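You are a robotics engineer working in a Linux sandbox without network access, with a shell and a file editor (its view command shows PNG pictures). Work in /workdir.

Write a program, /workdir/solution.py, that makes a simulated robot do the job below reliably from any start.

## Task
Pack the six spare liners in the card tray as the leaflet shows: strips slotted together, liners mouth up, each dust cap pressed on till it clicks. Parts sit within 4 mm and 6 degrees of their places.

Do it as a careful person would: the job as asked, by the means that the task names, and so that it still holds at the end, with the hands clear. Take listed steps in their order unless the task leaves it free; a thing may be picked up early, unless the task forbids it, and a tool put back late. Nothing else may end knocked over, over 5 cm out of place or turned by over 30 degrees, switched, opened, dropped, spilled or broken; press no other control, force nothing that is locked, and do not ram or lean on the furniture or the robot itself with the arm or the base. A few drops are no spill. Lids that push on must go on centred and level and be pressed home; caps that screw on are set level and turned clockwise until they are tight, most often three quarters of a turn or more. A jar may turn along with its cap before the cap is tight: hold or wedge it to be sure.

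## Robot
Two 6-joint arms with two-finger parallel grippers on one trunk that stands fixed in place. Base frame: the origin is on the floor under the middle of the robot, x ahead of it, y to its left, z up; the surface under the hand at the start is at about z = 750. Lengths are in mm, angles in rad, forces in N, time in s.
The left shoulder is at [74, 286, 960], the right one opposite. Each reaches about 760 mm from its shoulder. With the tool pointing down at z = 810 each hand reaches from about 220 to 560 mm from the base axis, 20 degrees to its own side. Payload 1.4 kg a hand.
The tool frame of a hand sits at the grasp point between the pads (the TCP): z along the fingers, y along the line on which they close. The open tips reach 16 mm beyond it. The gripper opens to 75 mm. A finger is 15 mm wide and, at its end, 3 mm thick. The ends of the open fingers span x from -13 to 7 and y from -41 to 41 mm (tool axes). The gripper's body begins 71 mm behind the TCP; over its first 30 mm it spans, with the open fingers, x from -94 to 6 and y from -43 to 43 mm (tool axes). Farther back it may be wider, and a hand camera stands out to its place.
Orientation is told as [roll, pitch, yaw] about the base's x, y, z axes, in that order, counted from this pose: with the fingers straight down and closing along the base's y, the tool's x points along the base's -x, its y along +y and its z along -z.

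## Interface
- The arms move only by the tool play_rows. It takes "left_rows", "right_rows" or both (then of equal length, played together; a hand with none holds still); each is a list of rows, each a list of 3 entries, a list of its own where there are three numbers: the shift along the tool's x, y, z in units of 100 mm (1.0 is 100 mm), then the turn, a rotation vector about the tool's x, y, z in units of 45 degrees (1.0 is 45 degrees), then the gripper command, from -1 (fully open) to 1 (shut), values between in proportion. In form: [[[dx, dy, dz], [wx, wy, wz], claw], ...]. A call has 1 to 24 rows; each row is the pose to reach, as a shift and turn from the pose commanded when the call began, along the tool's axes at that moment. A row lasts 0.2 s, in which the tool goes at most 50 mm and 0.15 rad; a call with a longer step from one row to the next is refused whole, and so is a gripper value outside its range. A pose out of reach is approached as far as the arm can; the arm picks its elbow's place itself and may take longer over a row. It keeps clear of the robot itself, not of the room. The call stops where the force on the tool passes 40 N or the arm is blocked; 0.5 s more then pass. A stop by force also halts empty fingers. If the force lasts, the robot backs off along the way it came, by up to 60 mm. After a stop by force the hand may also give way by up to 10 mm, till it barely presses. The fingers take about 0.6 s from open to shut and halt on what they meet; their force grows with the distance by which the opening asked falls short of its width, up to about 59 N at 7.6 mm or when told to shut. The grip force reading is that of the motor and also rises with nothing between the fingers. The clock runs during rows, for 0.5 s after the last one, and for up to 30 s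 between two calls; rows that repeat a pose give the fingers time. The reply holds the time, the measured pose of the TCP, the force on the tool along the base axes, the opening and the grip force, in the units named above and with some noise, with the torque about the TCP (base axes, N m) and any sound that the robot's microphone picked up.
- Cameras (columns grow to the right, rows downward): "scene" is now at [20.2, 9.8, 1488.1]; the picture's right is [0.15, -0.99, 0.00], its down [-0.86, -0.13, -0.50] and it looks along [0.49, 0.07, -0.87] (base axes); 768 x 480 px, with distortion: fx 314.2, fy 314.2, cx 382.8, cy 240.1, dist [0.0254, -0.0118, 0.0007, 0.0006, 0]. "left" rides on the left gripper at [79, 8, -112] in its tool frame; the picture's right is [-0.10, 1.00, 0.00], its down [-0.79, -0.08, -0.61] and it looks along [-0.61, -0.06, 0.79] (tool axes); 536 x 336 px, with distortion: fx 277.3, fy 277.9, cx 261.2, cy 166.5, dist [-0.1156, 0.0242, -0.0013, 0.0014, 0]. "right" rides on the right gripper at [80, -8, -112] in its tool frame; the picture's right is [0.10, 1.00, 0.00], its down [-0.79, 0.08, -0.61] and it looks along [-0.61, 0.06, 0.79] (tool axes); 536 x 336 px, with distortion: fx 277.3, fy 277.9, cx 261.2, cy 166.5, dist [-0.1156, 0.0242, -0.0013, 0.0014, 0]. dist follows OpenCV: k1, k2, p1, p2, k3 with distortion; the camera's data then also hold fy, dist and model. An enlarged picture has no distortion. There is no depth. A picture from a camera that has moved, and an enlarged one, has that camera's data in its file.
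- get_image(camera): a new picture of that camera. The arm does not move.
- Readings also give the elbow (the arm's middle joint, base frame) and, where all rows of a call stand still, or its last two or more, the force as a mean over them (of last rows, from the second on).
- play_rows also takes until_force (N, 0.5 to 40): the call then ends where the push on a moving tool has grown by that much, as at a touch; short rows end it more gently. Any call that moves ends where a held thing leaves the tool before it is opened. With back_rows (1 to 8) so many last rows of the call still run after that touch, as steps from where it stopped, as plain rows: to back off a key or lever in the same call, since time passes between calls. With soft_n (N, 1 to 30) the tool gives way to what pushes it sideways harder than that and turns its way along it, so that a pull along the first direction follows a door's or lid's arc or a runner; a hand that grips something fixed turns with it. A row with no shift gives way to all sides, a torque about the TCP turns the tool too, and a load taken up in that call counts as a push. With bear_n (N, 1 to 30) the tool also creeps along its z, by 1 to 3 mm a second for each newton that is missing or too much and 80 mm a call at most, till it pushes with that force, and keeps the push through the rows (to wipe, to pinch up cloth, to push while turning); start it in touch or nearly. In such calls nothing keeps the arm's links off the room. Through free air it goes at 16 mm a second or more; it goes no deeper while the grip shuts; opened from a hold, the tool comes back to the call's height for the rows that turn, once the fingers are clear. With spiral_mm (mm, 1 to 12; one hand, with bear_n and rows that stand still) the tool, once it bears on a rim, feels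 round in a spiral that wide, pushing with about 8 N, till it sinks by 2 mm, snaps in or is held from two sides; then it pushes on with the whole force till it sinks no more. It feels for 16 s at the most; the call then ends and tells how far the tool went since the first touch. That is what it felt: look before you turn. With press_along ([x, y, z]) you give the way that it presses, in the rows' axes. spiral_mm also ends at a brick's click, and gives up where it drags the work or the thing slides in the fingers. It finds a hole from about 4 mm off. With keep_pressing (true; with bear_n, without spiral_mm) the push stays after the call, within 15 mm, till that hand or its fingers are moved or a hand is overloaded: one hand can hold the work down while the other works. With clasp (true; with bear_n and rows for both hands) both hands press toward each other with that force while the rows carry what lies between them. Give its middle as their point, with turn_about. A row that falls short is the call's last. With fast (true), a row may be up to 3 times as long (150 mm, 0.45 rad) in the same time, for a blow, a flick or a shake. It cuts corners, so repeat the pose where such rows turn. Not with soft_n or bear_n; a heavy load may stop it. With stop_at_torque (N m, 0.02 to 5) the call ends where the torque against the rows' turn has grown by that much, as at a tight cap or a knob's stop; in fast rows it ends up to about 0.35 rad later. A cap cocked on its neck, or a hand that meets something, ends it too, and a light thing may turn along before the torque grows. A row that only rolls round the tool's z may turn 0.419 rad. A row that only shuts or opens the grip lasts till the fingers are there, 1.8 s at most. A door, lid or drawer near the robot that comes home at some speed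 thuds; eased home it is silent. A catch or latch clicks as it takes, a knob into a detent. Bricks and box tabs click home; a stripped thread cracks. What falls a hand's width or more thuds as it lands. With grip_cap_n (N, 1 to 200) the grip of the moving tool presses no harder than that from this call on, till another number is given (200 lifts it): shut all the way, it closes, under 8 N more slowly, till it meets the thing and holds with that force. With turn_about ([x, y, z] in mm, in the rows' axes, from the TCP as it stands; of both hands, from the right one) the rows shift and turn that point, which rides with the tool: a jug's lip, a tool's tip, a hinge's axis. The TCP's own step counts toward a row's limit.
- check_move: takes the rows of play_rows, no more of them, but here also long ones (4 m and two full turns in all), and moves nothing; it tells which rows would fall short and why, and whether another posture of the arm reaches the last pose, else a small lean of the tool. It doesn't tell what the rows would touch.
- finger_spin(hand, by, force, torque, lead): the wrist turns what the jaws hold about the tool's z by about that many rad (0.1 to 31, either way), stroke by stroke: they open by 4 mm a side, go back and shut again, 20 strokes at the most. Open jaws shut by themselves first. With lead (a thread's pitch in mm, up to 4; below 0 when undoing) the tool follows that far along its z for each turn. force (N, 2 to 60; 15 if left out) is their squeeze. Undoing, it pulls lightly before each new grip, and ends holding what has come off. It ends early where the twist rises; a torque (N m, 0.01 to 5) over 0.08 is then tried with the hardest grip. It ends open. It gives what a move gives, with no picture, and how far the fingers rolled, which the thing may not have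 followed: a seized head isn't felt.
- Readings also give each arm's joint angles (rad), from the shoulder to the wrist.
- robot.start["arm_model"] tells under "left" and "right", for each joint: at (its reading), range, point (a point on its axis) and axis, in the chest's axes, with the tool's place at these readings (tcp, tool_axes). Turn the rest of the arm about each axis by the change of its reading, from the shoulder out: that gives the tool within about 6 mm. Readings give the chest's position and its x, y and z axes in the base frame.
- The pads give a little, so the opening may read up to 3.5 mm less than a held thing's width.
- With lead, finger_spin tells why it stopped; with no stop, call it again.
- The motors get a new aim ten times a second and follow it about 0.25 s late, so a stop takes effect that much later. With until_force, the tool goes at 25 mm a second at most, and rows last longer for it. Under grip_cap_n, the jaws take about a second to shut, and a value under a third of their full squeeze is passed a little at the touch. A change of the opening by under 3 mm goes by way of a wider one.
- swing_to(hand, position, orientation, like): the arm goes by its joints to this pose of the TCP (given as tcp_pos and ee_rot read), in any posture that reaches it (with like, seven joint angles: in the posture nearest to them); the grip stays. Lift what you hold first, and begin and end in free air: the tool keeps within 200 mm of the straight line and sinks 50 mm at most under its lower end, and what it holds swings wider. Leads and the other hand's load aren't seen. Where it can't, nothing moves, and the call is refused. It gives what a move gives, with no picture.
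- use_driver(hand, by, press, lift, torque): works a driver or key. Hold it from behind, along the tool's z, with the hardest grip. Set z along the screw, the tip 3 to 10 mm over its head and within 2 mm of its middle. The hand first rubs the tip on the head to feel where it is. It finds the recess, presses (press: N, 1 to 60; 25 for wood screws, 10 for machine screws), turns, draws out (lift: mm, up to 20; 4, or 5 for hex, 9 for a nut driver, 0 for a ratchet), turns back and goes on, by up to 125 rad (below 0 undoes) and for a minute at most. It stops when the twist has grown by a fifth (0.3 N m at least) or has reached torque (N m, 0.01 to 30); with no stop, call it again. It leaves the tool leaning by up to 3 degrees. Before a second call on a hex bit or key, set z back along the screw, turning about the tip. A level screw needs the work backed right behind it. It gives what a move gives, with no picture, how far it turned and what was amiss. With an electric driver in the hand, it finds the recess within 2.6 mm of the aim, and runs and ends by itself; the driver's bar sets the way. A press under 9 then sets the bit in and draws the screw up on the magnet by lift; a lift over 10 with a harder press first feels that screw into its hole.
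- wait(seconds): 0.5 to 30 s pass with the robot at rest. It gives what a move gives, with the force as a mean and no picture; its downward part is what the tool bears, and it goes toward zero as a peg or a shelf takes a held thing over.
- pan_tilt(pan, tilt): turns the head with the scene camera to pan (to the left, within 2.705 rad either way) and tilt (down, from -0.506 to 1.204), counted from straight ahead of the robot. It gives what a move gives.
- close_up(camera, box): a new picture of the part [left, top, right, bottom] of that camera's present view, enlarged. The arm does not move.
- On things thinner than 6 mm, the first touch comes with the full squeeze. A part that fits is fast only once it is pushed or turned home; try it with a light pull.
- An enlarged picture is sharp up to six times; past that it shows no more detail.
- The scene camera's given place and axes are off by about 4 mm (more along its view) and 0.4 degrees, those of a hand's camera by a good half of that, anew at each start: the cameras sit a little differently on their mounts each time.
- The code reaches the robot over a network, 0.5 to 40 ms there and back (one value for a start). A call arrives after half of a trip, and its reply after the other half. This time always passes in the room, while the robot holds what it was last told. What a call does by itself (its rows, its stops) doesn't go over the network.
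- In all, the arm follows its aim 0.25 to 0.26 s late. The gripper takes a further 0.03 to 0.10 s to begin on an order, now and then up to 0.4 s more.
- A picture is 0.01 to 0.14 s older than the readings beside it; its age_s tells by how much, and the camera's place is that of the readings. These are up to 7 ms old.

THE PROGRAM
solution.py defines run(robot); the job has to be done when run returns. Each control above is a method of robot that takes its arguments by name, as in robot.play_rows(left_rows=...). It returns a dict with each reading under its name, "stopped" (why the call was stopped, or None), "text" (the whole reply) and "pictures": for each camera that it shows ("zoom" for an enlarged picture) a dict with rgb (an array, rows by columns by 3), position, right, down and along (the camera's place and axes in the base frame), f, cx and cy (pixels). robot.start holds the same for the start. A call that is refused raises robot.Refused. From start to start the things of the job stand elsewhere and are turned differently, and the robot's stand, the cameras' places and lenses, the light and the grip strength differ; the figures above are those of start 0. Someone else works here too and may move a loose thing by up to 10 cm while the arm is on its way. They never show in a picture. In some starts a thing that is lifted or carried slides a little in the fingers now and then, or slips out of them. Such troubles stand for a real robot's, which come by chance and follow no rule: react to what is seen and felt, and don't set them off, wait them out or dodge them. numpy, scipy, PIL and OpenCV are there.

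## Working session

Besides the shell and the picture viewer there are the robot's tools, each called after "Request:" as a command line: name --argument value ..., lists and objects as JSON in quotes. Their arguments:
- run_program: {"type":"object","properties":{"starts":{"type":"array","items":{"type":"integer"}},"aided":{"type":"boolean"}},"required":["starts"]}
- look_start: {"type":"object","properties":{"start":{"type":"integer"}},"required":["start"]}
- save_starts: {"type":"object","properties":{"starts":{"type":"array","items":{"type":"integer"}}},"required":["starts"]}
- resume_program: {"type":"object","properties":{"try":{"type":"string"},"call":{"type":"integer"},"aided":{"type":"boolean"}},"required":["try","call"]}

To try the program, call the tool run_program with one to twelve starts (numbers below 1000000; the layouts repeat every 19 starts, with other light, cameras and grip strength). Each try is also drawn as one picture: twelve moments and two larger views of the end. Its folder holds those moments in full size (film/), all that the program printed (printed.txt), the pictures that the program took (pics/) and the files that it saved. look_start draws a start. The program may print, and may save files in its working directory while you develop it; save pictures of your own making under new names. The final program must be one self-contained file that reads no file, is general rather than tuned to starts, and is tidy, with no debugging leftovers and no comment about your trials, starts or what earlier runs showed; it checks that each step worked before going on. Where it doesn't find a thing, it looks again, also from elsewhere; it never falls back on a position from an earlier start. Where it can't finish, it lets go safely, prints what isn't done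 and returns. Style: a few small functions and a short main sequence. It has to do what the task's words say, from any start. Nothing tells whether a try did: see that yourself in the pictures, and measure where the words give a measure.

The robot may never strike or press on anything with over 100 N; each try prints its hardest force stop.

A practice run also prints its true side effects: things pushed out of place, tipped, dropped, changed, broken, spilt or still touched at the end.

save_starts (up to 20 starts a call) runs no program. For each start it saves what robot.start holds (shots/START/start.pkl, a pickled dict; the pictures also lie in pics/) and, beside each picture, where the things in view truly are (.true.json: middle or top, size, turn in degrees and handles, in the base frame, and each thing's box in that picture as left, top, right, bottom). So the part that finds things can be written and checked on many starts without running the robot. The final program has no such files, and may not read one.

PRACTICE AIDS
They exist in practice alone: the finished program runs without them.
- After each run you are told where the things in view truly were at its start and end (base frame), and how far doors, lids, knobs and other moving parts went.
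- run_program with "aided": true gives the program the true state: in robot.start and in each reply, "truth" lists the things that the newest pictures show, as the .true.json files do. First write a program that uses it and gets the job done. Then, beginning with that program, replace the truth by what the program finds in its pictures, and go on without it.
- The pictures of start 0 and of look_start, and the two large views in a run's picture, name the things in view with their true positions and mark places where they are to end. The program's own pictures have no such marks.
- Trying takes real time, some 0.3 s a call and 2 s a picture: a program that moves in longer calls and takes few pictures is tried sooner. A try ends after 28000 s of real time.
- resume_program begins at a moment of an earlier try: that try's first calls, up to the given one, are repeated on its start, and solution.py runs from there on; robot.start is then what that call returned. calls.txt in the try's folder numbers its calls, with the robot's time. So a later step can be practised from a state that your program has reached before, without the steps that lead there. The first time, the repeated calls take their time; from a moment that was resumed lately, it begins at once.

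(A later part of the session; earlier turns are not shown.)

```bash
cd /workdir && cat src/e_arm.py src/f_plan.py
```

```text
# ---------------------------------------------------------------- an arm

OPEN = 75.0
FRICTION = np.array([0.2, 0.7, 0.45, 0.35, 0.35, 0.38]) * DEG     # how far each joint trails its command
STIFFNESS = np.array([80, 80, 80, 10, 10, 10]) * 1e3             # N mm per rad
# What sets the true hand apart from its reading: the base's shift, the joints' offsets,
# their sag under weight and the camera's shift and turn on its mount.
USUAL_ERRORS = np.r_[np.zeros(9), np.full(6, 0.3 * DEG), np.zeros(6)]
ERROR_SIGMAS = np.r_[7, 7, 3, np.full(6, 1.8 * DEG), np.full(6, 0.3 * DEG), np.full(3, 2.0), np.full(3, 0.25 * DEG)]
MODEL_NOISE = spread(0.7, 0.7, 0.7, 0.2, 0.2, 0.2)
# The corners of what a hand's camera sees of its own hand.
FINGER = np.vstack([np.transpose(grid(*spans)) for spans in
                    (((-9, 9), (-2, 6), 18), ((-37, 9), (-2, 11), -15), ((-90, 9), (-2, 34), -71))])
PALM = np.transpose(grid((-95, 9), (-48, 48), (-62, -110)))


def hand_spheres(opening):
    """The fingers, gripper and camera as spheres (x, y, z, radius) in the tool's frame."""
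    spheres = [(x, y, -84, 19) for x in (-78, -44, -10) for y in (-28, 0, 28)]
    spheres += [(-44, 0, z, 33) for z in (-112, -140, -166)] + [(10, 0, -126, 22), (45, 0, -126, 22), (84, 0, -124, 24)]
    for z in (14, 6, -3, -14, -26, -40, -56):
        radius = np.interp(z, (-63, -15, 15), (12.5, 3.5, 1.5))
        back = np.interp(z, (-58, -38, 15), (-94, -55, -6))
        for x in np.linspace(back + radius, 6 - radius, int((6 - back) / (2 * radius + 6)) + 1):
            spheres += [(x, side * (opening / 2 + radius), z, radius) for side in (-1, 1)]
    return np.array(spheres)


def row_count(poses, stride):
    """How many rows lie between the first of these poses and each of them, at a stride in mm."""
    steps = inverse(poses[:-1]) @ poses[1:]
    turned = Rotation.from_matrix(steps[:, :3, :3]).magnitude()
    return np.r_[0, np.cumsum(np.maximum(length(origin(steps)), 330 * turned) / stride + 1e-9)]


class Arm:
    """Moves one arm along joint paths, making up for friction and for the error of its readings."""

    def __init__(self, robot, side):
        self.robot, self.side = robot, side
        outward = 1 if side == "left" else -1
        self.base = np.array([60, 300 * outward, 960.0])
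        self.parked = np.array([1.45 * outward, -0.25, -0.1, 1.2, 0, 0])
        self.read(robot.start)
        self.lead, self.burden = np.zeros((2, 6))     # command minus reading: against friction, and against the load's weight
        self.opening, self.held, self.clicked = OPEN, None, False
        picture = robot.start["pictures"][side]
        self.mount = inverse(joint_frames(self.base, self.joints)[-1]) @ camera_pose(picture)
        self.mount[:3, 3] = 79.5, 7.8 * outward, -112
        self.lens = View(picture, np.eye(4))
        self.errors, self.error_covariance, self.sightings = USUAL_ERRORS, np.diag(ERROR_SIGMAS ** 2), []

    def read(self, reply):
        value = lambda name: reply[f"{self.side}_{name}"]
        roll, pitch, yaw = value("ee_rot")
        self.joints = solve_joints(self.base, shift(value("tcp_pos")) @ turn(Z, yaw) @ turn(Y, pitch) @ turn(X, roll) @ DOWN)
        self.width, self.force = value("gripper_width"), np.array(value("force"))

    # ---- where the hand truly is

    def joint_errors(self, joints, errors):
        frames = joint_frames(self.base, np.nan_to_num(joints))
        weights = [(2, origin(frames[2])), (3, origin(frames[3])), (6, carry(frames[6], (-30, 0, -110)))]
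        levers = [sum(at - origin(frames[i]) for last, at in weights if i < last) for i in range(6)]
        torques = [(np.cross(Z, levers[i]) * (frames[i][..., :3, :3] @ JOINT_AXES[i])).sum(-1) / 100 for i in range(6)]
        return errors[..., 3:9] + errors[..., 9:15] * np.stack(torques, -1)

    def frames(self, joints, errors=None):
        errors = self.errors if errors is None else errors
        return joint_frames(self.base + errors[..., :3], joints + self.joint_errors(joints, errors))

    def camera(self, joints, errors):
        return self.frames(joints, errors)[-1] @ self.mount @ nudge(errors[..., 15:])

    @property
    def pose(self):
        return self.frames(self.joints)[-1]

    @property
    def load(self):
        """What it holds, where it now is."""
        return Thing(self.held.kind, self.pose @ self.held.pose)

    def joints_for(self, poses, margin=0.0):
        """The readings at which the tool truly has these poses; NaN where it can't."""
        true = solve_joints(self.base + self.errors[:3], poses)
        joints = true - self.joint_errors(true - self.errors[3:9], self.errors)
        inside = ((joints > JOINT_LOW + margin) & (joints < JOINT_HIGH - margin)).all(-1)
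        return np.where(inside[..., None], joints, np.nan)

    def camera_slopes(self, joints, frame):
        """How the errors shift and turn a frame that rides with the camera."""
        cameras = self.camera(joints, self.errors + np.vstack([0 * ERROR_SIGMAS, np.diag(ERROR_SIGMAS) * 1e-3]))
        return as_step(inverse(frame) @ cameras[1:] @ inverse(cameras[0]) @ frame).T / (ERROR_SIGMAS * 1e-3)

    def doubt(self, view, frame):
        """The covariance with which a frame may seem displaced in a view of this hand's camera."""
        slopes = self.camera_slopes(view.joints, frame)
        return slopes @ self.error_covariance @ slopes.T + transfer(MODEL_NOISE, inverse(frame) @ view.pose)

    def learn(self, view, fit, true_pose):
        """Fits the errors anew, with one more sighting of a thing whose pose is known."""
        noise = np.linalg.inv(fit.information + np.eye(6) * 1e-4) + transfer(MODEL_NOISE, inverse(fit.pose) @ view.pose)
        self.sightings.append((view.joints, inverse(view.pose) @ fit.pose, true_pose, np.linalg.inv(noise)))
        for _ in range(4):
            information = np.diag(ERROR_SIGMAS ** -2.0)
            pull = information @ (USUAL_ERRORS - self.errors)
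            for joints, seen, true, weight in self.sightings:
                seeming = self.camera(joints, self.errors) @ seen
                slopes, miss = self.camera_slopes(joints, seeming), as_step(inverse(seeming) @ true)
                information, pull = information + slopes.T @ weight @ slopes, pull + slopes.T @ weight @ miss
            self.error_covariance = np.linalg.inv(information)
            self.errors = self.errors + self.error_covariance @ pull

    def look(self, points=None):
        """A view from the hand's camera, enlarged around the points if there are any."""
        seen = None if points is None else carry(inverse(self.camera(self.joints, self.errors)), points)
        picture = self.robot.close_up(camera=self.side, box=self.lens.box_around(seen))["pictures"]["zoom"]
        view = View(picture, self.camera(self.joints, self.errors))
        view.joints, view.tool = self.joints, self.pose
        finger = FINGER + Y * self.width / 2
        for corners in (finger, finger * [1, -1, 1], PALM):
            cv2.fillConvexPoly(view.blind, cv2.convexHull(view.project(carry(view.tool, corners)).astype(np.int32)), 1)
        return view

    # ---- moving

    def play(self, commands, **options):
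        """Plays rows that end at these commanded joint angles."""
        first = np.array([self.joints + self.lead, commands[0]])
        commands = np.vstack([np.linspace(*first, int(row_count(joint_frames(self.base, first)[-1], 44)[-1]) + 2)[1:-1], commands])
        for part in np.array_split(commands, (len(commands) + 23) // 24):
            self.send(part, options)

    def send(self, commands, options):
        joints = np.vstack([self.joints + self.lead, commands])
        weight = LINER_WEIGHT if self.held and self.held.kind == "liner" else 0
        burdens = self.slopes(0 * Z, joints)[:, 2] * weight / STIFFNESS
        burdens[0] = self.burden
        poses = joint_frames(self.base, joints + burdens)[-1]
        steps = as_step(inverse(poses[0]) @ poses[1:])
        rows = [[(step[:3] / 100).tolist(), (step[3:] / (45 * DEG)).tolist(), 1 - 2 * self.opening / OPEN] for step in steps]
        reply = self.robot.play_rows(**{f"{self.side}_rows": rows}, **options)
        self.read(reply)
        self.clicked |= any(sound in reply["text"].partition("heard:")[2] for sound in ("snap", "click"))
        self.lead, self.burden = commands[-1] - self.joints, burdens[-1]
        if reply["stopped"] or "out of reach" in reply["text"]:
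            self.lead, self.burden = np.zeros((2, 6))
            raise Trouble(f"the {self.side} arm {reply['stopped'] or 'fell short of its aim'}")

    def drive(self, stops, touching):
        """Plays a row for each of these joint angles, with the command as far ahead as friction holds the joint back."""
        leads = [np.clip(self.lead, -FRICTION, FRICTION)]
        for move in np.diff(np.vstack([self.joints, stops]), axis=0):
            leads.append(np.clip(leads[-1] + 1.5 * move, -FRICTION, FRICTION))
        for commands in np.array_split(stops + leads[1:], (len(stops) + 23) // 24):
            self.play(commands)
        if not touching:
            self.lead = np.where(np.abs(leads[-1]) < FRICTION, np.clip(self.lead, -FRICTION, FRICTION), leads[-1])

    def follow(self, path, stride=36.0, touching=False):
        """Goes through joint angles, easing in and out."""
        path = np.vstack([self.joints, path])
        path = np.vstack([np.linspace(a, b, 2 + int(np.abs(b - a).max() / 0.02)) for a, b in zip(path, path[1:])])
        along = row_count(joint_frames(self.base, path)[-1], stride)
        ramp = np.arange(1, int(along[-1] + min(along[-1], 2)) + 3)
        pace = np.cumsum(np.minimum(np.minimum(ramp, ramp[::-1]), 3))
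        self.drive(np.stack([np.interp(pace / pace[-1] * along[-1], along, column) for column in path.T], -1), touching)

    def reach(self, poses):
        joints = self.joints_for(poses)
        if np.isnan(joints).any():
            raise Trouble(f"a pose is out of the {self.side} arm's reach")
        return joints

    def line_to(self, pose, stride=20.0, touching=False):
        self.follow(self.reach(between(self.pose, pose, np.linspace(0.25, 1, 4))), stride, touching)

    def settle(self, pose, tolerance=1.5, tries=5):
        """Corrects what friction left over, in free air."""
        for _ in range(tries):
            miss = as_step(inverse(pose) @ self.pose)
            if length(miss[:3]) < tolerance and length(miss[3:]) < tolerance / 120:
                return
            self.follow([0.3 * self.joints + 0.7 * self.reach(pose)])

    def slopes(self, point, joints=None):
        """How a point that rides with the tool moves with each joint."""
        frames = joint_frames(self.base, self.joints if joints is None else joints)
        return np.stack([np.cross(frame[..., :3, :3] @ axis, carry(frames[-1], point) - origin(frame))
                         for frame, axis in zip(frames, JOINT_AXES)], -1)

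    def rub(self, point, pivot, stroke, sink):
        """Rubs a point of what it holds to and fro with the light joints, while the shoulder leans on it by sink mm."""
        slopes = self.slopes(point)
        task = np.vstack([slopes, 0.25 * self.slopes(pivot), np.diag([30, 900, 900, 30, 30, 20])])
        move = np.linalg.lstsq(task, np.r_[stroke, np.zeros(9)], rcond=None)[0]
        lead = np.array([0, FRICTION[1] - sink / slopes[2, 1], 0.5 * FRICTION[2], 0, 0, 0])
        rows = np.arange(1, 25)[:, None]
        easing, shares = np.minimum(rows / 3, 1), np.interp(rows, (1, 6, 16, 23, 24), (0, 1, -1, 0.3, 0))
        self.play(self.joints + self.lead + easing * (lead - self.lead) + shares * move)

    def press(self, point, force):
        """Bends the soft joints by just so much that a point riding with the tool presses down with this force."""
        lead = self.slopes(point).T @ (-force * Z) / STIFFNESS
        self.play(self.joints + np.linspace(self.lead, lead + np.clip(lead, -FRICTION, FRICTION), 6)[1:])

    def grip(self, opening, force=200):
        self.opening = float(opening)
        self.play(np.tile(self.joints + self.lead, (4, 1)), grip_cap_n=force)


# ---------------------------------------------------------------- keeping clear

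# The links as spheres: the joint that carries each, its place in that joint's frame, its radius.
LINK_SPHERES = [(1, (0, 0, 170), 42), (2, (0, 0, 0), 50), (2, (65, 0, 60), 40), (2, (125, 0, 60), 38),
                (2, (185, 0, 60), 38), (3, (0, 0, 0), 45), (3, (74, 0, 55), 42)]
FAR = 60.0


def room_around(centres, radii, things):
    """For each set of spheres, its least distance from the things, up to FAR."""
    room = np.full(centres.shape[:-1], FAR)
    for thing in things:
        near = np.ones(room.shape, bool)
        if thing.kind in PROFILES:
            near = np.abs(centres - origin(thing.pose)).max(-1) < PROFILES[thing.kind][-1, 0] + 30 + radii + FAR
        room[near] = np.minimum(room[near], thing.distance(centres[near]) - np.broadcast_to(radii, room.shape)[near])
    return room.min(-1)


def arm_spheres(arm, joints, opening, held=None):
    frames = arm.frames(joints)
    hand = np.vstack([hand_spheres(opening)] + ([held.spheres()] if held else []))
    links = np.stack([carry(frames[joint], at) for joint, at, _ in LINK_SPHERES], -2)
    return np.concatenate([carry(frames[-1], hand[:, :3]), links], -2), np.r_[hand[:, 3], [r for _, _, r in LINK_SPHERES]]


def clear_of_robot(arm, centres, radii):
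    """Whether the hand keeps off the deck, the shoulder and the upper arm, and the wrist off the first joint's axis."""
    hand, links, radii = centres[:, :-len(LINK_SPHERES)], centres[:, -len(LINK_SPHERES):], radii[:-len(LINK_SPHERES)]
    gaps = [Thing("deck", shift(0, 0, BENCH)).distance(hand) - 38, length(hand - arm.base + 20 * Z) - 95, length(hand - links[:, :1]) - 75]
    return (np.min(gaps, 0) > radii).all(-1) & (length(links[:, -2:, :2] - arm.base[:2]) > 60).all(-1)


def clearance(arm, joints, things, opening, held=None):
    """The least room around the arm at each row of joint angles; far below zero where it can't get there."""
    valid = ~np.isnan(joints[..., 0])
    room = np.full(valid.shape, -99.0)
    if valid.any():
        centres, radii = arm_spheres(arm, joints[valid], opening, held)
        above_bench = centres[..., 2] - radii - BENCH
        above_bench[(radii < 10) & (above_bench > 0)] = FAR       # the fingers may come close
        least = np.minimum(room_around(centres, radii, things), above_bench.min(-1))
        room[valid] = np.where(clear_of_robot(arm, centres, radii), least, -99)
    return room


def plan_route(arm, goal, things):
    """Joint angles to pass on the way to the goal: the shortest of many routes that keeps well clear."""
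    random = np.random.default_rng(0)
    ends = np.array([arm.joints, goal])
    end_room = clearance(arm, ends, things, arm.width, arm.held)
    end_places = origin(arm.frames(ends)[-1])
    for wanted, scatter in ((45, 0.0), (45, 0.2), (25, 0.3), (10, 0.5)):
        heights = random.uniform(0, 1, (60, 2, 1)) ** 2
        heights[0] = 0
        raised = ends + heights * [0, -0.7, 0, 0.2, 0, 0] + random.normal(0, scatter, (60, 2, 6))
        raised[..., 1] = np.maximum(raised[..., 1], min(-0.6, *ends[:, 1]))
        corners = np.insert(np.tile(ends, (60, 1, 1)), [1, 1], np.clip(raised, JOINT_LOW + 0.03, JOINT_HIGH - 0.03), 1)
        routes = np.concatenate([np.linspace(corners[:, i], corners[:, i + 1], count, axis=1) for i, count in enumerate((10, 36, 10))], 1)
        places = origin(arm.frames(routes)[-1])
        for i in np.argsort(length(np.diff(places, axis=1)).sum(1)):
            needed = np.minimum(wanted, (end_room - 1 + 0.12 * length(places[i, :, None] - end_places)).min(1))
            high_enough = places[i, :, 2].min() > min(BENCH + 130, end_places[:, 2].min() - 3)
            if high_enough and (clearance(arm, routes[i], things, arm.width, arm.held) >= needed).all():
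                return corners[i, 1:]
    raise Trouble(f"no clear route for the {arm.side} arm")


def viewpoints(arm, target, things, count):
    """Postures, as unlike one another as can be, from which the hand's camera faces a point."""
    azimuth, slant, roll, distance = grid(np.arange(-90, 91, 15) * DEG, np.arange(10, 56, 15) * DEG,
                                          np.arange(-75, 76, 25) * DEG, (290, 350))
    cameras = (shift(target) @ turn(Z, heading(target - arm.base) + azimuth) @ turn(Y, np.pi - slant)
               @ shift(0, 0, -distance) @ turn(Z, np.pi / 2 + roll) @ turn(X, -12 * DEG))
    joints = arm.joints_for(cameras @ inverse(arm.mount), 0.12)
    joints = joints[(clearance(arm, joints, things, OPEN) > 45) & (origin(cameras @ inverse(arm.mount))[:, 2] > BENCH + 150)]
    if not len(joints):
        return []
    chosen = [joints[length(joints - joints.mean(0)).argmin()]]
    while len(chosen) < count:
        unlike = length((joints[:, None] - chosen) * [2, 2, 2, 1.5, 1, 0.5]).min(1)
        chosen.append(joints[unlike.argmax()])
    return chosen


# ---------------------------------------------------------------- choosing grips

# The opening to pick a thing with and to let go with, the width it reads when held, how far
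# the hand stands back before and after, how high it lifts and from how high it comes down.
Handling = collections.namedtuple("Handling", "opening release width back lift drop")
HANDLING = {"long strip": Handling(30, 20, 3, 60, 30, 95), "short strip": Handling(30, 20, 3, 60, 30, 95),
            "liner": Handling(75, 63, 55.5, 90, 40, 88), "cap": Handling(66, 50, 38.5, 50, 25, 40),
            "tray": Handling(34, 26, 7, 55, 0, 0)}
SPINS = np.arange(-180, 180, 15) * DEG

# Ways to hold a thing: the tool's pose in its frame on closing and once it hangs free, and the cost of each.
Grips = collections.namedtuple("Grips", "closing holding cost")
Carry = collections.namedtuple("Carry", "cost arm thing closing holding place", defaults=(None,) * 5)
NO_CARRY = Carry(np.inf)


def strip_grips(strip):
    """The fingers may meet a far strip at a slant; it swings into line with them as it leaves the rails."""
    spots = (0, -CELL, CELL) if strip.kind == "long strip" else (-30, 30)
    along, flip, pitch, slant = grid(spots, (0, np.pi), np.arange(-55, 31, 5) * DEG, np.arange(-24, 25, 4) * DEG)
    hinge = shift(along, 0, STRIP_HEIGHT - 16 + 27 * np.abs(slant))
    tool = shift(0, 0, 3 + 10 * np.abs(slant)) @ turn(Z, flip) @ turn(Y, pitch) @ DOWN
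    cost = 12 * np.abs(slant) + 3 * (pitch + 20 * DEG) ** 2 + np.abs(along) / 40
    return Grips(hinge @ turn(X, slant) @ tool, hinge @ tool, cost)


def round_grips(height, spin, pitch, depth, cost):
    """Grips across a round thing, which touch it depth mm beyond the tool's point."""
    tool = shift(0, 0, height) @ turn(Z, spin) @ turn(Y, pitch) @ DOWN @ shift(0, 0, -depth)
    return Grips(tool, tool, cost)


def liner_grips(liner):
    if tilt(liner.pose) < 10 * DEG:
        spin, pitch = grid(SPINS, np.arange(-55, 1, 5) * DEG)
        return round_grips(80, spin, pitch, 6, (pitch + 15 * DEG) ** 2)
    height, side, roll, pitch = grid((45, 78), (0, np.pi), np.arange(-20, 21, 10) * DEG, np.arange(-145, 146, 10) * DEG)
    return round_grips(height, side + roll, pitch, 4, np.abs(roll) + 0.3 * np.abs(pitch))


def cap_grips(cap):
    spin, pitch = grid(SPINS, np.arange(-50, 6, 5) * DEG)
    return round_grips(9, spin, pitch, 11, 3 * (pitch + 12 * DEG) ** 2)


def tray_grips(tray):
    walls = np.array([shift(x, 67.5, 53) for x in (-CELL, 0, CELL)] + [shift(100, y, 53) @ turn(Z, 90 * DEG) for y in (-32, 32)])
    side, wall, flip, pitch = grid((0, np.pi), range(len(walls)), (0, np.pi), np.arange(-50, 21, 10) * DEG)
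    tool = turn(Z, side) @ walls[wall] @ turn(Z, flip) @ turn(Y, pitch) @ DOWN
    return Grips(tool, tool, pitch ** 2)


GRIPS = {"long strip": strip_grips, "short strip": strip_grips, "liner": liner_grips, "cap": cap_grips, "tray": tray_grips}


def strain(joints):
    """A cost that grows toward the joints' limits; infinite beyond them."""
    spare = np.minimum(joints - JOINT_LOW, JOINT_HIGH - joints)
    return np.nan_to_num((8 * np.maximum([0.3, 0.3, 0.55, 0.25, 0.25, 0.25] - spare, 0) ** 2).sum(-1), nan=np.inf)


def crowding(room, wanted):
    return np.where(room > 0.3 * wanted, 4 * np.maximum(1 - room / wanted, 0) ** 2, np.inf)


def awkwardness(arm, stages, others, opening, wanted):
    """The cost of each way through these stages of tool poses, from the joints' strain and the lack of room."""
    joints = arm.joints_for(np.array(stages), 0.04)
    cost = strain(joints).max(0)
    able = cost < np.inf
    cost[able] += crowding(clearance(arm, joints[:, able], others, opening).min(0), wanted)
    return cost


def slides_freely(thing, goal, others):
    """Whether a thing can slide to a pose without coming close, or closer, to any other."""
    spheres = Thing(thing.kind, np.eye(4)).spheres()
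    way = carry(between(thing.pose, goal, np.linspace(0, 1, 9)), spheres[:, :3])
    rooms = np.array([room_around(way, spheres[:, 3], [other]) for other in others])
    return (rooms >= np.minimum(rooms[:, :1] - 0.5, 12)).all()


def cheapest(carries):
    return min(carries, key=lambda plan: plan.cost, default=NO_CARRY)


def usable_grips(arm, thing, others):
    """The grips with which the arm can pick the thing up, or the one by which it already holds it."""
    if thing is arm.held:
        return Grips(inverse(thing.pose)[None], inverse(thing.pose)[None], np.zeros(1))
    way, grips = HANDLING[thing.kind], GRIPS[thing.kind](thing)
    picks = thing.pose @ grips.closing
    cost = grips.cost + awkwardness(arm, [picks, picks @ shift(0, 0, -way.back), shift(0, 0, way.lift) @ picks], others, way.opening, 14)
    able = cost < np.inf
    cost[able] += crowding(clearance(arm, arm.joints_for(picks)[able], [thing], way.opening), 4)
    best = np.argsort(cost)[:min(200, (cost < np.inf).sum())]
    return Grips(grips.closing[best], grips.holding[best], cost[best])


def plan_carry(arm, thing, others, places, place_costs=0.0):
    """The cheapest way for an arm to take a thing to one of the places."""
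    way, grips = HANDLING[thing.kind], usable_grips(arm, thing, others)
    grip, place = grid(range(len(grips.cost)), range(len(places)))
    if not len(grip):
        return NO_CARRY
    tools = places[place] @ grips.holding[grip]
    joints = arm.joints_for(np.array([tools, tools @ shift(0, 0, -way.back), shift(0, 0, way.drop) @ tools]), 0.06)
    cost = grips.cost[grip] + (place_costs + np.zeros(len(places)))[place] + strain(joints).max(0)
    order = np.argsort(cost)[:(cost < np.inf).sum()]
    best = NO_CARRY
    for batch in np.array_split(order, len(order) // 150 + 1):
        if not len(batch) or best.cost < cost[batch[0]] + 0.2:
            break
        total = cost[batch] + crowding(clearance(arm, joints[:, batch], others, way.release).min(0), 9)
        i = batch[total.argmin()]
        best = cheapest([best, Carry(total.min(), arm, thing, grips.closing[grip[i]], grips.holding[grip[i]], places[place[i]])])
    return best
```

```bash
cd /workdir && cat src/g_cell.py
```

```text
# ---------------------------------------------------------------- the workplace

def note(*a, **k):
    pass


# Where the parts belong, in the tray's frame and in the leaflet's order.
CELLS = [shift(x * CELL, y * CELL / 2, CARD) for x in (-1, 0, 1) for y in (-1, 1)]
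SEATS = {"long strip": [shift(0, 0, CARD)],
         "short strip": [shift(x * CELL / 2, 0, CARD) @ turn(Z, 90 * DEG) for x in (1, -1)],
         "liner": CELLS,
         "cap": [at @ shift(0, 0, LINER_HEIGHT - CAP_DEPTH) for at in CELLS]}
BOTH_WAYS = turn(Z, np.array([0, np.pi]))
WORK_AREA = np.array([(200, 680, 0), (280, 680, 125), (820, 680, 125), (190, -560, 0), (800, -450, 0)]) + BENCH * Z


class Cell:
    """The robot and what it knows of the things on the bench."""

    def __init__(self, robot):
        self.robot = robot
        self.arms = [Arm(robot, "left"), Arm(robot, "right")]
        self.head = self.tray = self.tray_home = self.holder = self.rack = None
        self.fixed = [Thing("trunk", shift(0, 0, BENCH)), Thing("clutter", shift(800, -560, BENCH))]
        self.loose, self.packed = [], []       # packed things have their pose in the tray's frame

    @property
    def contents(self):
        return [Thing(thing.kind, self.tray.pose @ thing.pose) for thing in self.packed]

    def things(self, but=None):
        return [thing for thing in self.fixed + self.loose + [self.tray] + self.contents if thing is not but]

    def parts(self, kind):
        """The part of this kind that a hand holds, or else the loose ones."""
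        held = [arm.held for arm in self.arms if arm.held and arm.held.kind == kind]
        return held or [thing for thing in self.loose if thing.kind == kind]

    def free_seats(self, kind):
        return [seat for seat in SEATS[kind] if not any(np.allclose(thing.pose, seat) for thing in self.packed)]

    # ---- moving about

    def park(self, arm):
        if np.abs(arm.joints - arm.parked).max() > 0.15:
            arm.follow(plan_route(arm, arm.parked, self.things()))

    def travel(self, arm, joints):
        """Parks the other arm and takes this one to a posture, the last stretch after a fresh reading."""
        self.park(self.arms[arm is self.arms[0]])
        route = np.vstack([arm.joints, plan_route(arm, joints, self.things())])
        route = np.vstack([np.linspace(a, b, 30) for a, b in zip(route, route[1:])])
        remaining = row_count(arm.frames(route[::-1])[-1], 1.0)[::-1]
        if remaining[0] > 120:
            arm.follow(route[remaining > 40])
            route = route[remaining <= 40]
        arm.follow(route, 20)

    # ---- looking with the head

    def head_view(self, picture):
        """A view from the head, blind where the arms are."""
        view = View(picture, self.head.pose)
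        for arm in self.arms:
            centres, radii = arm_spheres(arm, arm.joints, arm.width)
            for pixel, size in zip(view.project(centres), (radii + 7) * view.focal[0] / length(centres - view.eye)):
                cv2.circle(view.blind, tuple(pixel.astype(int).tolist()), int(size), 1, -1)
        return view

    def enlarge(self, box):
        return self.robot.close_up(camera="scene", box=[float(edge) for edge in box])["pictures"]["zoom"]

    def head_look(self, points):
        return self.head_view(self.enlarge(self.head.box_around(points)))

    def overview(self):
        """The whole bench, joined from six enlarged pictures."""
        full = np.array(self.head.rgb.shape[1::-1])
        pixels = np.clip(self.head.project(WORK_AREA), 1, full - 1)
        size = full * (np.ptp(pixels, axis=0) / full / [3, 2]).max() * 1.06
        low, high = np.minimum(pixels.min(0), full - size - 1), np.maximum(pixels.max(0) - size, 0)
        corners = np.stack(grid(np.linspace(low[0], high[0], 3), (low[1], high[1])), -1)
        return mosaic([self.enlarge(np.r_[corner, corner + size]) for corner in corners])

    def first_survey(self):
        """Swings the arms aside and finds everything."""
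        for arm in self.arms:
            arm.follow([np.r_[arm.joints[0], arm.parked[1:]], arm.parked])
        self.robot.pan_tilt(pan=0.12, tilt=0.95)
        picture = self.robot.get_image(camera="scene")["pictures"]["scene"]
        self.head = View(picture, camera_pose(picture))
        overview = self.overview()
        rough = find_fixture(self.head_view(overview), "tray")
        height = Fit(self.head_look(rough.hull(20)), rough, spread(8, 8, 10, 0.3, 0.3, 2)).pose[2, 3]
        self.head = View(picture, shift(0, 0, BENCH - height) @ self.head.pose)
        view = self.head_view(overview)
        self.tray, self.holder, self.rack, leaflet = (find_fixture(view, kind) for kind in ("tray", "holder", "rack", "leaflet"))
        self.fixed += [self.holder, self.rack, leaflet]
        self.tray_home = self.tray.pose
        self.loose = [Thing(kind, self.holder.pose @ slot) for kind, slot in HOLDER_SLOTS]
        self.take_stock(view)

    def survey(self):
        """Parks the arms and finds the loose things anew."""
        for arm in self.arms:
            self.park(arm)
        view = self.head_view(self.overview())
        if not self.track_tray(view):
            self.tray.pose = self.tray_home = nearest_turn(find_fixture(view, "tray").pose, self.tray.pose)
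        self.take_stock(view)

    def track_tray(self, view=None):
        """Follows a small shift of the tray; False if the head doesn't see it there."""
        view = view or self.head_look(self.tray.hull(30))
        others = self.things(but=self.tray) + [arm.load for arm in self.arms if arm.held]
        fit = widening_fit(view, self.tray, spread(5, 5, 0.3, 0.15, 0.15, 2.5), others)
        note("headtray", view, fit, self.tray, others)
        if fit.support < 0.6 or fit.count < 50:
            return False
        self.tray.pose = levelled(fit.pose, BENCH)
        return True

    def take_stock(self, view):
        """Finds the liners and caps, and keeps in mind those that are now hidden."""
        before, self.loose = self.loose, [thing for thing in self.loose if thing.kind in STRIP_LENGTH]
        for liner in find_upright_liners(view, self.things()):
            lip = view.project(carry(liner.pose, LINER_HEIGHT * Z))
            raised = view.on_plane(lip, BENCH + PLATE + LINER_HEIGHT) - LINER_HEIGHT * Z
            if length(carry(self.rack.pose, RINGS + PLATE * Z) - raised).min() < 20:
                liner.pose = shift(raised)
            if length(origin(self.tray.pose @ np.array(CELLS)) - raised).min() > 35:
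                self.loose.append(liner)
            self.packed += [Thing("liner", seat) for seat in self.free_seats("liner") if length(origin(self.tray.pose @ seat) - raised) < 12]
        self.loose += find_caps(view, self.things())
        self.loose += find_fallen_liners(view, self.things(), self.missing("liner"))
        hidden = view.covered(self.things(), 8)
        for thing in before:
            unseen = all(length(origin(other.pose - thing.pose)) > 30 for other in self.loose if other.kind == thing.kind)
            if self.missing(thing.kind) > 0 and unseen and sample(hidden, view.project(thing.hull(0).mean(0))):
                self.loose.append(thing)
        note("stock", view, self)

    def missing(self, kind):
        known = self.loose + self.packed + [arm.held for arm in self.arms if arm.held]
        return len(SEATS[kind]) - sum(thing.kind == kind for thing in known)

    # ---- looking with the hands

    def calibrate(self, arm):
        """Learns the errors of an arm's readings from views of the tray."""
        for joints in viewpoints(arm, carry(self.tray.pose, 40 * Z), self.things(), 7):
            self.travel(arm, joints)
            view = arm.look()
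            fit = widening_fit(view, self.tray, 2 * arm.doubt(view, self.tray.pose), self.things(but=self.tray))
            note("cal", view, fit, self.tray)
            if fit.support > 0.8 and fit.count > 100:
                arm.learn(view, fit, self.tray.pose)
        if len(arm.sightings) < 4:
            raise Trouble(f"the {arm.side} hand's camera did not find the tray")

    def see_tray(self, arm):
        """The tray's pose as this hand now sees it."""
        view, others = arm.look(), self.things(but=self.tray) + ([arm.load] if arm.held else [])
        fit = widening_fit(view, self.tray, 2 * arm.doubt(view, self.tray.pose) + spread(3, 3, 1, 0.2, 0.2, 1.5), others)
        note("tray", view, fit, self.tray, others)
        if fit.support < 0.65 or fit.count < 40:
            raise Trouble("the tray is not where it was")
        self.tray.pose = levelled(fit.pose, BENCH)
        return fit.pose

    def see(self, arm, thing):
        """A thing's pose as this hand now sees it."""
        if thing is self.tray:
            return self.see_tray(arm)
        view = arm.look(None if thing.kind in STRIP_LENGTH else thing.hull(25))
        play = spread(5, 5, 1, 0.5, 0.1, 0.5) if tilt(thing.pose) < 10 * DEG else spread(2, 2, 2, 2, 0.5, 0)
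        covariance, others = arm.doubt(view, thing.pose) + play, self.things(but=thing)
        fit = Fit(view.yellowness(), thing, covariance, others, cap_silhouette) if thing.kind == "cap" else Fit(view, thing, covariance, others)
        note("see", view, fit, thing, self.things(but=thing))
        if fit.support < 0.5 or fit.count < 20:
            raise Trouble(f"a {thing.kind} is not where it was")
        return fit.pose

    def study(self, arm, liner):
        """Settles how a fallen liner lies, from several views of the hand."""
        middle, views = liner.hull(0).mean(0), []
        for joints in viewpoints(arm, middle, self.things(), 3):
            self.travel(arm, joints)
            views.append(arm.look(liner.hull(50)))
        if views:
            pose, score = fit_fallen_liner(views, self.things(but=liner), middle)
            note("study", views, pose, score)
            if score < 0.6:
                raise Trouble("a fallen liner is not where it was")
            liner.pose = pose


def nearest_turn(pose, like):
    """The pose or its half turn, whichever is nearer to another."""
    return pose @ BOTH_WAYS[int(pose[:3, 0] @ like[:3, 0] < 0)]


# ---------------------------------------------------------------- choosing what to carry where

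REGRIP = 2.0       # the cost of setting a thing down on the way


def stances(kind, pose):
    """All poses in which a part looks the same as in this one."""
    return pose @ (BOTH_WAYS if kind in STRIP_LENGTH else turn(Z, SPINS))


def direct_carry(cell, thing, place, others):
    arms = [arm for arm in cell.arms if arm.held is thing] or cell.arms
    return cheapest(plan_carry(arm, thing, others, stances(thing.kind, place)) for arm in arms)


def free_spots(others, radius, count):
    """Places on the bench that are well apart and have the most room around them, at least this radius."""
    spots = np.stack(grid(np.arange(270, 540, 20), np.arange(-330, 540, 20), [BENCH]), -1)
    room = np.min([thing.distance(spots + 10 * Z) for thing in others], 0)
    order = np.argsort(length(spots[:, :2] - [370, 100]) / 8 - np.minimum(room, radius + 60))
    spots, chosen = spots[order[room[order] > radius]], []
    while len(spots) and len(chosen) < count:
        chosen.append(spots[0])
        spots = spots[length(spots - spots[0]) > 85]
    return chosen


def staged_carry(cell, thing, place, others):
    """The cheapest way to set a thing down on the bench where it can be gripped better."""
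    arms = [arm for arm in cell.arms if arm.held is thing] or cell.arms
    stops = []
    for spot in free_spots(others, 50, 7):
        onward = direct_carry(cell, Thing(thing.kind, shift(spot)), place, others).cost
        stops += [(pose, REGRIP + onward) for pose in stances(thing.kind, shift(spot))]
    for spot, bearing in itertools.product(free_spots(others, 80, 4) if thing.kind == "liner" else [], SPINS[::2]):
        lying = Thing("liner", resting(spot[0], spot[1], bearing, np.pi / 2))
        grips = usable_grips(cell.arms[int(spot[1] < 0)], lying, others)
        stops.append((lying.pose, 2 * REGRIP + grips.cost[grips.holding[:, 2, 2] < -0.5].min(initial=np.inf)))
    poses, costs = (np.array([stop[i] for stop in stops if stop[1] < np.inf]) for i in (0, 1))
    return cheapest(plan_carry(arm, thing, others, poses, costs) for arm in arms)


def choose_carry(cell, things, place):
    """The carry that best brings one of the things toward a place. Far liners go first, while the hand has room to lean."""
    def urgency(plan):
        return plan.cost - (origin(plan.thing.pose)[0] / 200 if plan.thing and plan.thing.kind == "liner" else 0)

    best = min((direct_carry(cell, thing, place, cell.things(but=thing)) for thing in things), key=urgency)
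    if best.cost > REGRIP + 1 and things[0].kind not in STRIP_LENGTH:
        for thing in sorted(things, key=lambda thing: origin(thing.pose)[0]):
            staged = staged_carry(cell, thing, place, cell.things(but=thing))
            if staged.cost < np.inf:
                return cheapest([best, staged])
    return best


def pick_cost(cell, thing, others):
    return min(usable_grips(arm, thing, others).cost.min(initial=np.inf) for arm in cell.arms)


def plan_slide(cell, cap):
    """The cheapest way to draw a cap, with the shut fingertips in its sunken middle, to where it is easy to grip."""
    others = cell.things(but=cap)
    goals = [shift(carry(turn(Z, bearing), distance * X)) @ cap.pose for bearing in SPINS[::2] for distance in (40, 75, 110)]
    goals = [goal for goal in goals if slides_freely(cap, goal, others)]
    onward = [pick_cost(cell, Thing("cap", goal), others) + length(origin(goal - cap.pose)) / 400 for goal in goals]
    spin, pitch, roll = grid(SPINS, np.arange(-65, 1, 5) * DEG, np.arange(-90, 91, 30) * DEG)
    touches = shift(0, 0, CAP_HEIGHT) @ turn(Z, spin) @ turn(Y, pitch) @ DOWN @ turn(Z, roll) @ shift(0, 0, -15)
    plans = []
    for arm in cell.arms:
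        starts = cap.pose @ touches
        cost = pitch ** 2 + awkwardness(arm, [starts, starts @ shift(0, 0, -HANDLING["cap"].back)], others, 0, 20)
        best = np.argsort(cost)[:20]
        for goal, goal_cost in zip(goals, onward):
            way = between(cap.pose, goal, [0.3, 0.6, 1.1])[:, None] @ touches[best]
            total = goal_cost + cost[best] + awkwardness(arm, way, others, 0, 20)
            plans.append(Carry(total.min(), arm, cap, touches[best[total.argmin()]], None, goal))
    return cheapest(plans)


def plan_drag(cell, goal):
    """The cheapest way to slide the tray to a pose."""
    plans, way = [], HANDLING["tray"]
    for arm in cell.arms:
        grips = usable_grips(arm, cell.tray, cell.things(but=cell.tray))
        for grip, cost in zip(grips.closing[:60], grips.cost):
            stages = np.vstack([between(cell.tray.pose, goal, np.linspace(0.2, 1, 5)) @ grip, [goal @ grip @ shift(0, 0, -way.back)]])
            cost += awkwardness(arm, stages[:, None], cell.fixed + cell.loose, way.release, 20)[0]
            plans.append(Carry(cost, arm, cell.tray, grip, grip, goal))
    return cheapest(plans)


def drag_for_strips(cell):
    """A drag of the tray to where the strips are much easier to put in, if there is one."""
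    x, y, yaw = grid(np.arange(-120, 41, 20), np.arange(-140, 61, 20), np.arange(-60, 61, 12) * DEG)
    goals = shift(x, y, 0) @ cell.tray.pose @ turn(Z, yaw)
    effort = np.hypot(x, y) / 200 + np.abs(yaw) / 2
    arm = cell.arms[int(cell.holder.pose[1, 3] < 0)]
    jobs = [(strip, seat) for kind in STRIP_LENGTH for strip in cell.parts(kind) for seat in cell.free_seats(kind)]
    reach = np.zeros(len(goals))
    for strip, seat in jobs:
        grips = usable_grips(arm, strip, cell.things(but=strip))
        tools = (goals @ seat)[:, None, None] @ BOTH_WAYS[:, None] @ grips.holding[:40]
        joints = arm.joints_for(np.array([tools, shift(0, 0, HANDLING[strip.kind].drop) @ tools]), 0.06)
        reach += (strain(joints).max(0) + grips.cost[:40]).min((1, 2), initial=50) / len(SEATS[strip.kind])
    least = effort + 0.7 * (effort > 0) + 2 * reach
    best = NO_CARRY
    for i in itertools.islice((i for i in np.argsort(least) if slides_freely(cell.tray, goals[i], cell.fixed + cell.loose)), 60):
        if least[i] > best.cost - 0.2:
            break
        cost = least[i] - reach[i]
        for strip, seat in jobs:
            others = [thing for thing in cell.fixed + cell.loose if thing is not strip] + [Thing("tray", goals[i])]
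            cost += plan_carry(arm, strip, others, goals[i] @ seat @ BOTH_WAYS).cost / len(SEATS[strip.kind])
        if cost < best.cost:
            plan = plan_drag(cell, goals[i]) if effort[i] else Carry(0)
            best = cheapest([best, plan._replace(cost=cost + plan.cost / 2)])
    return best
```

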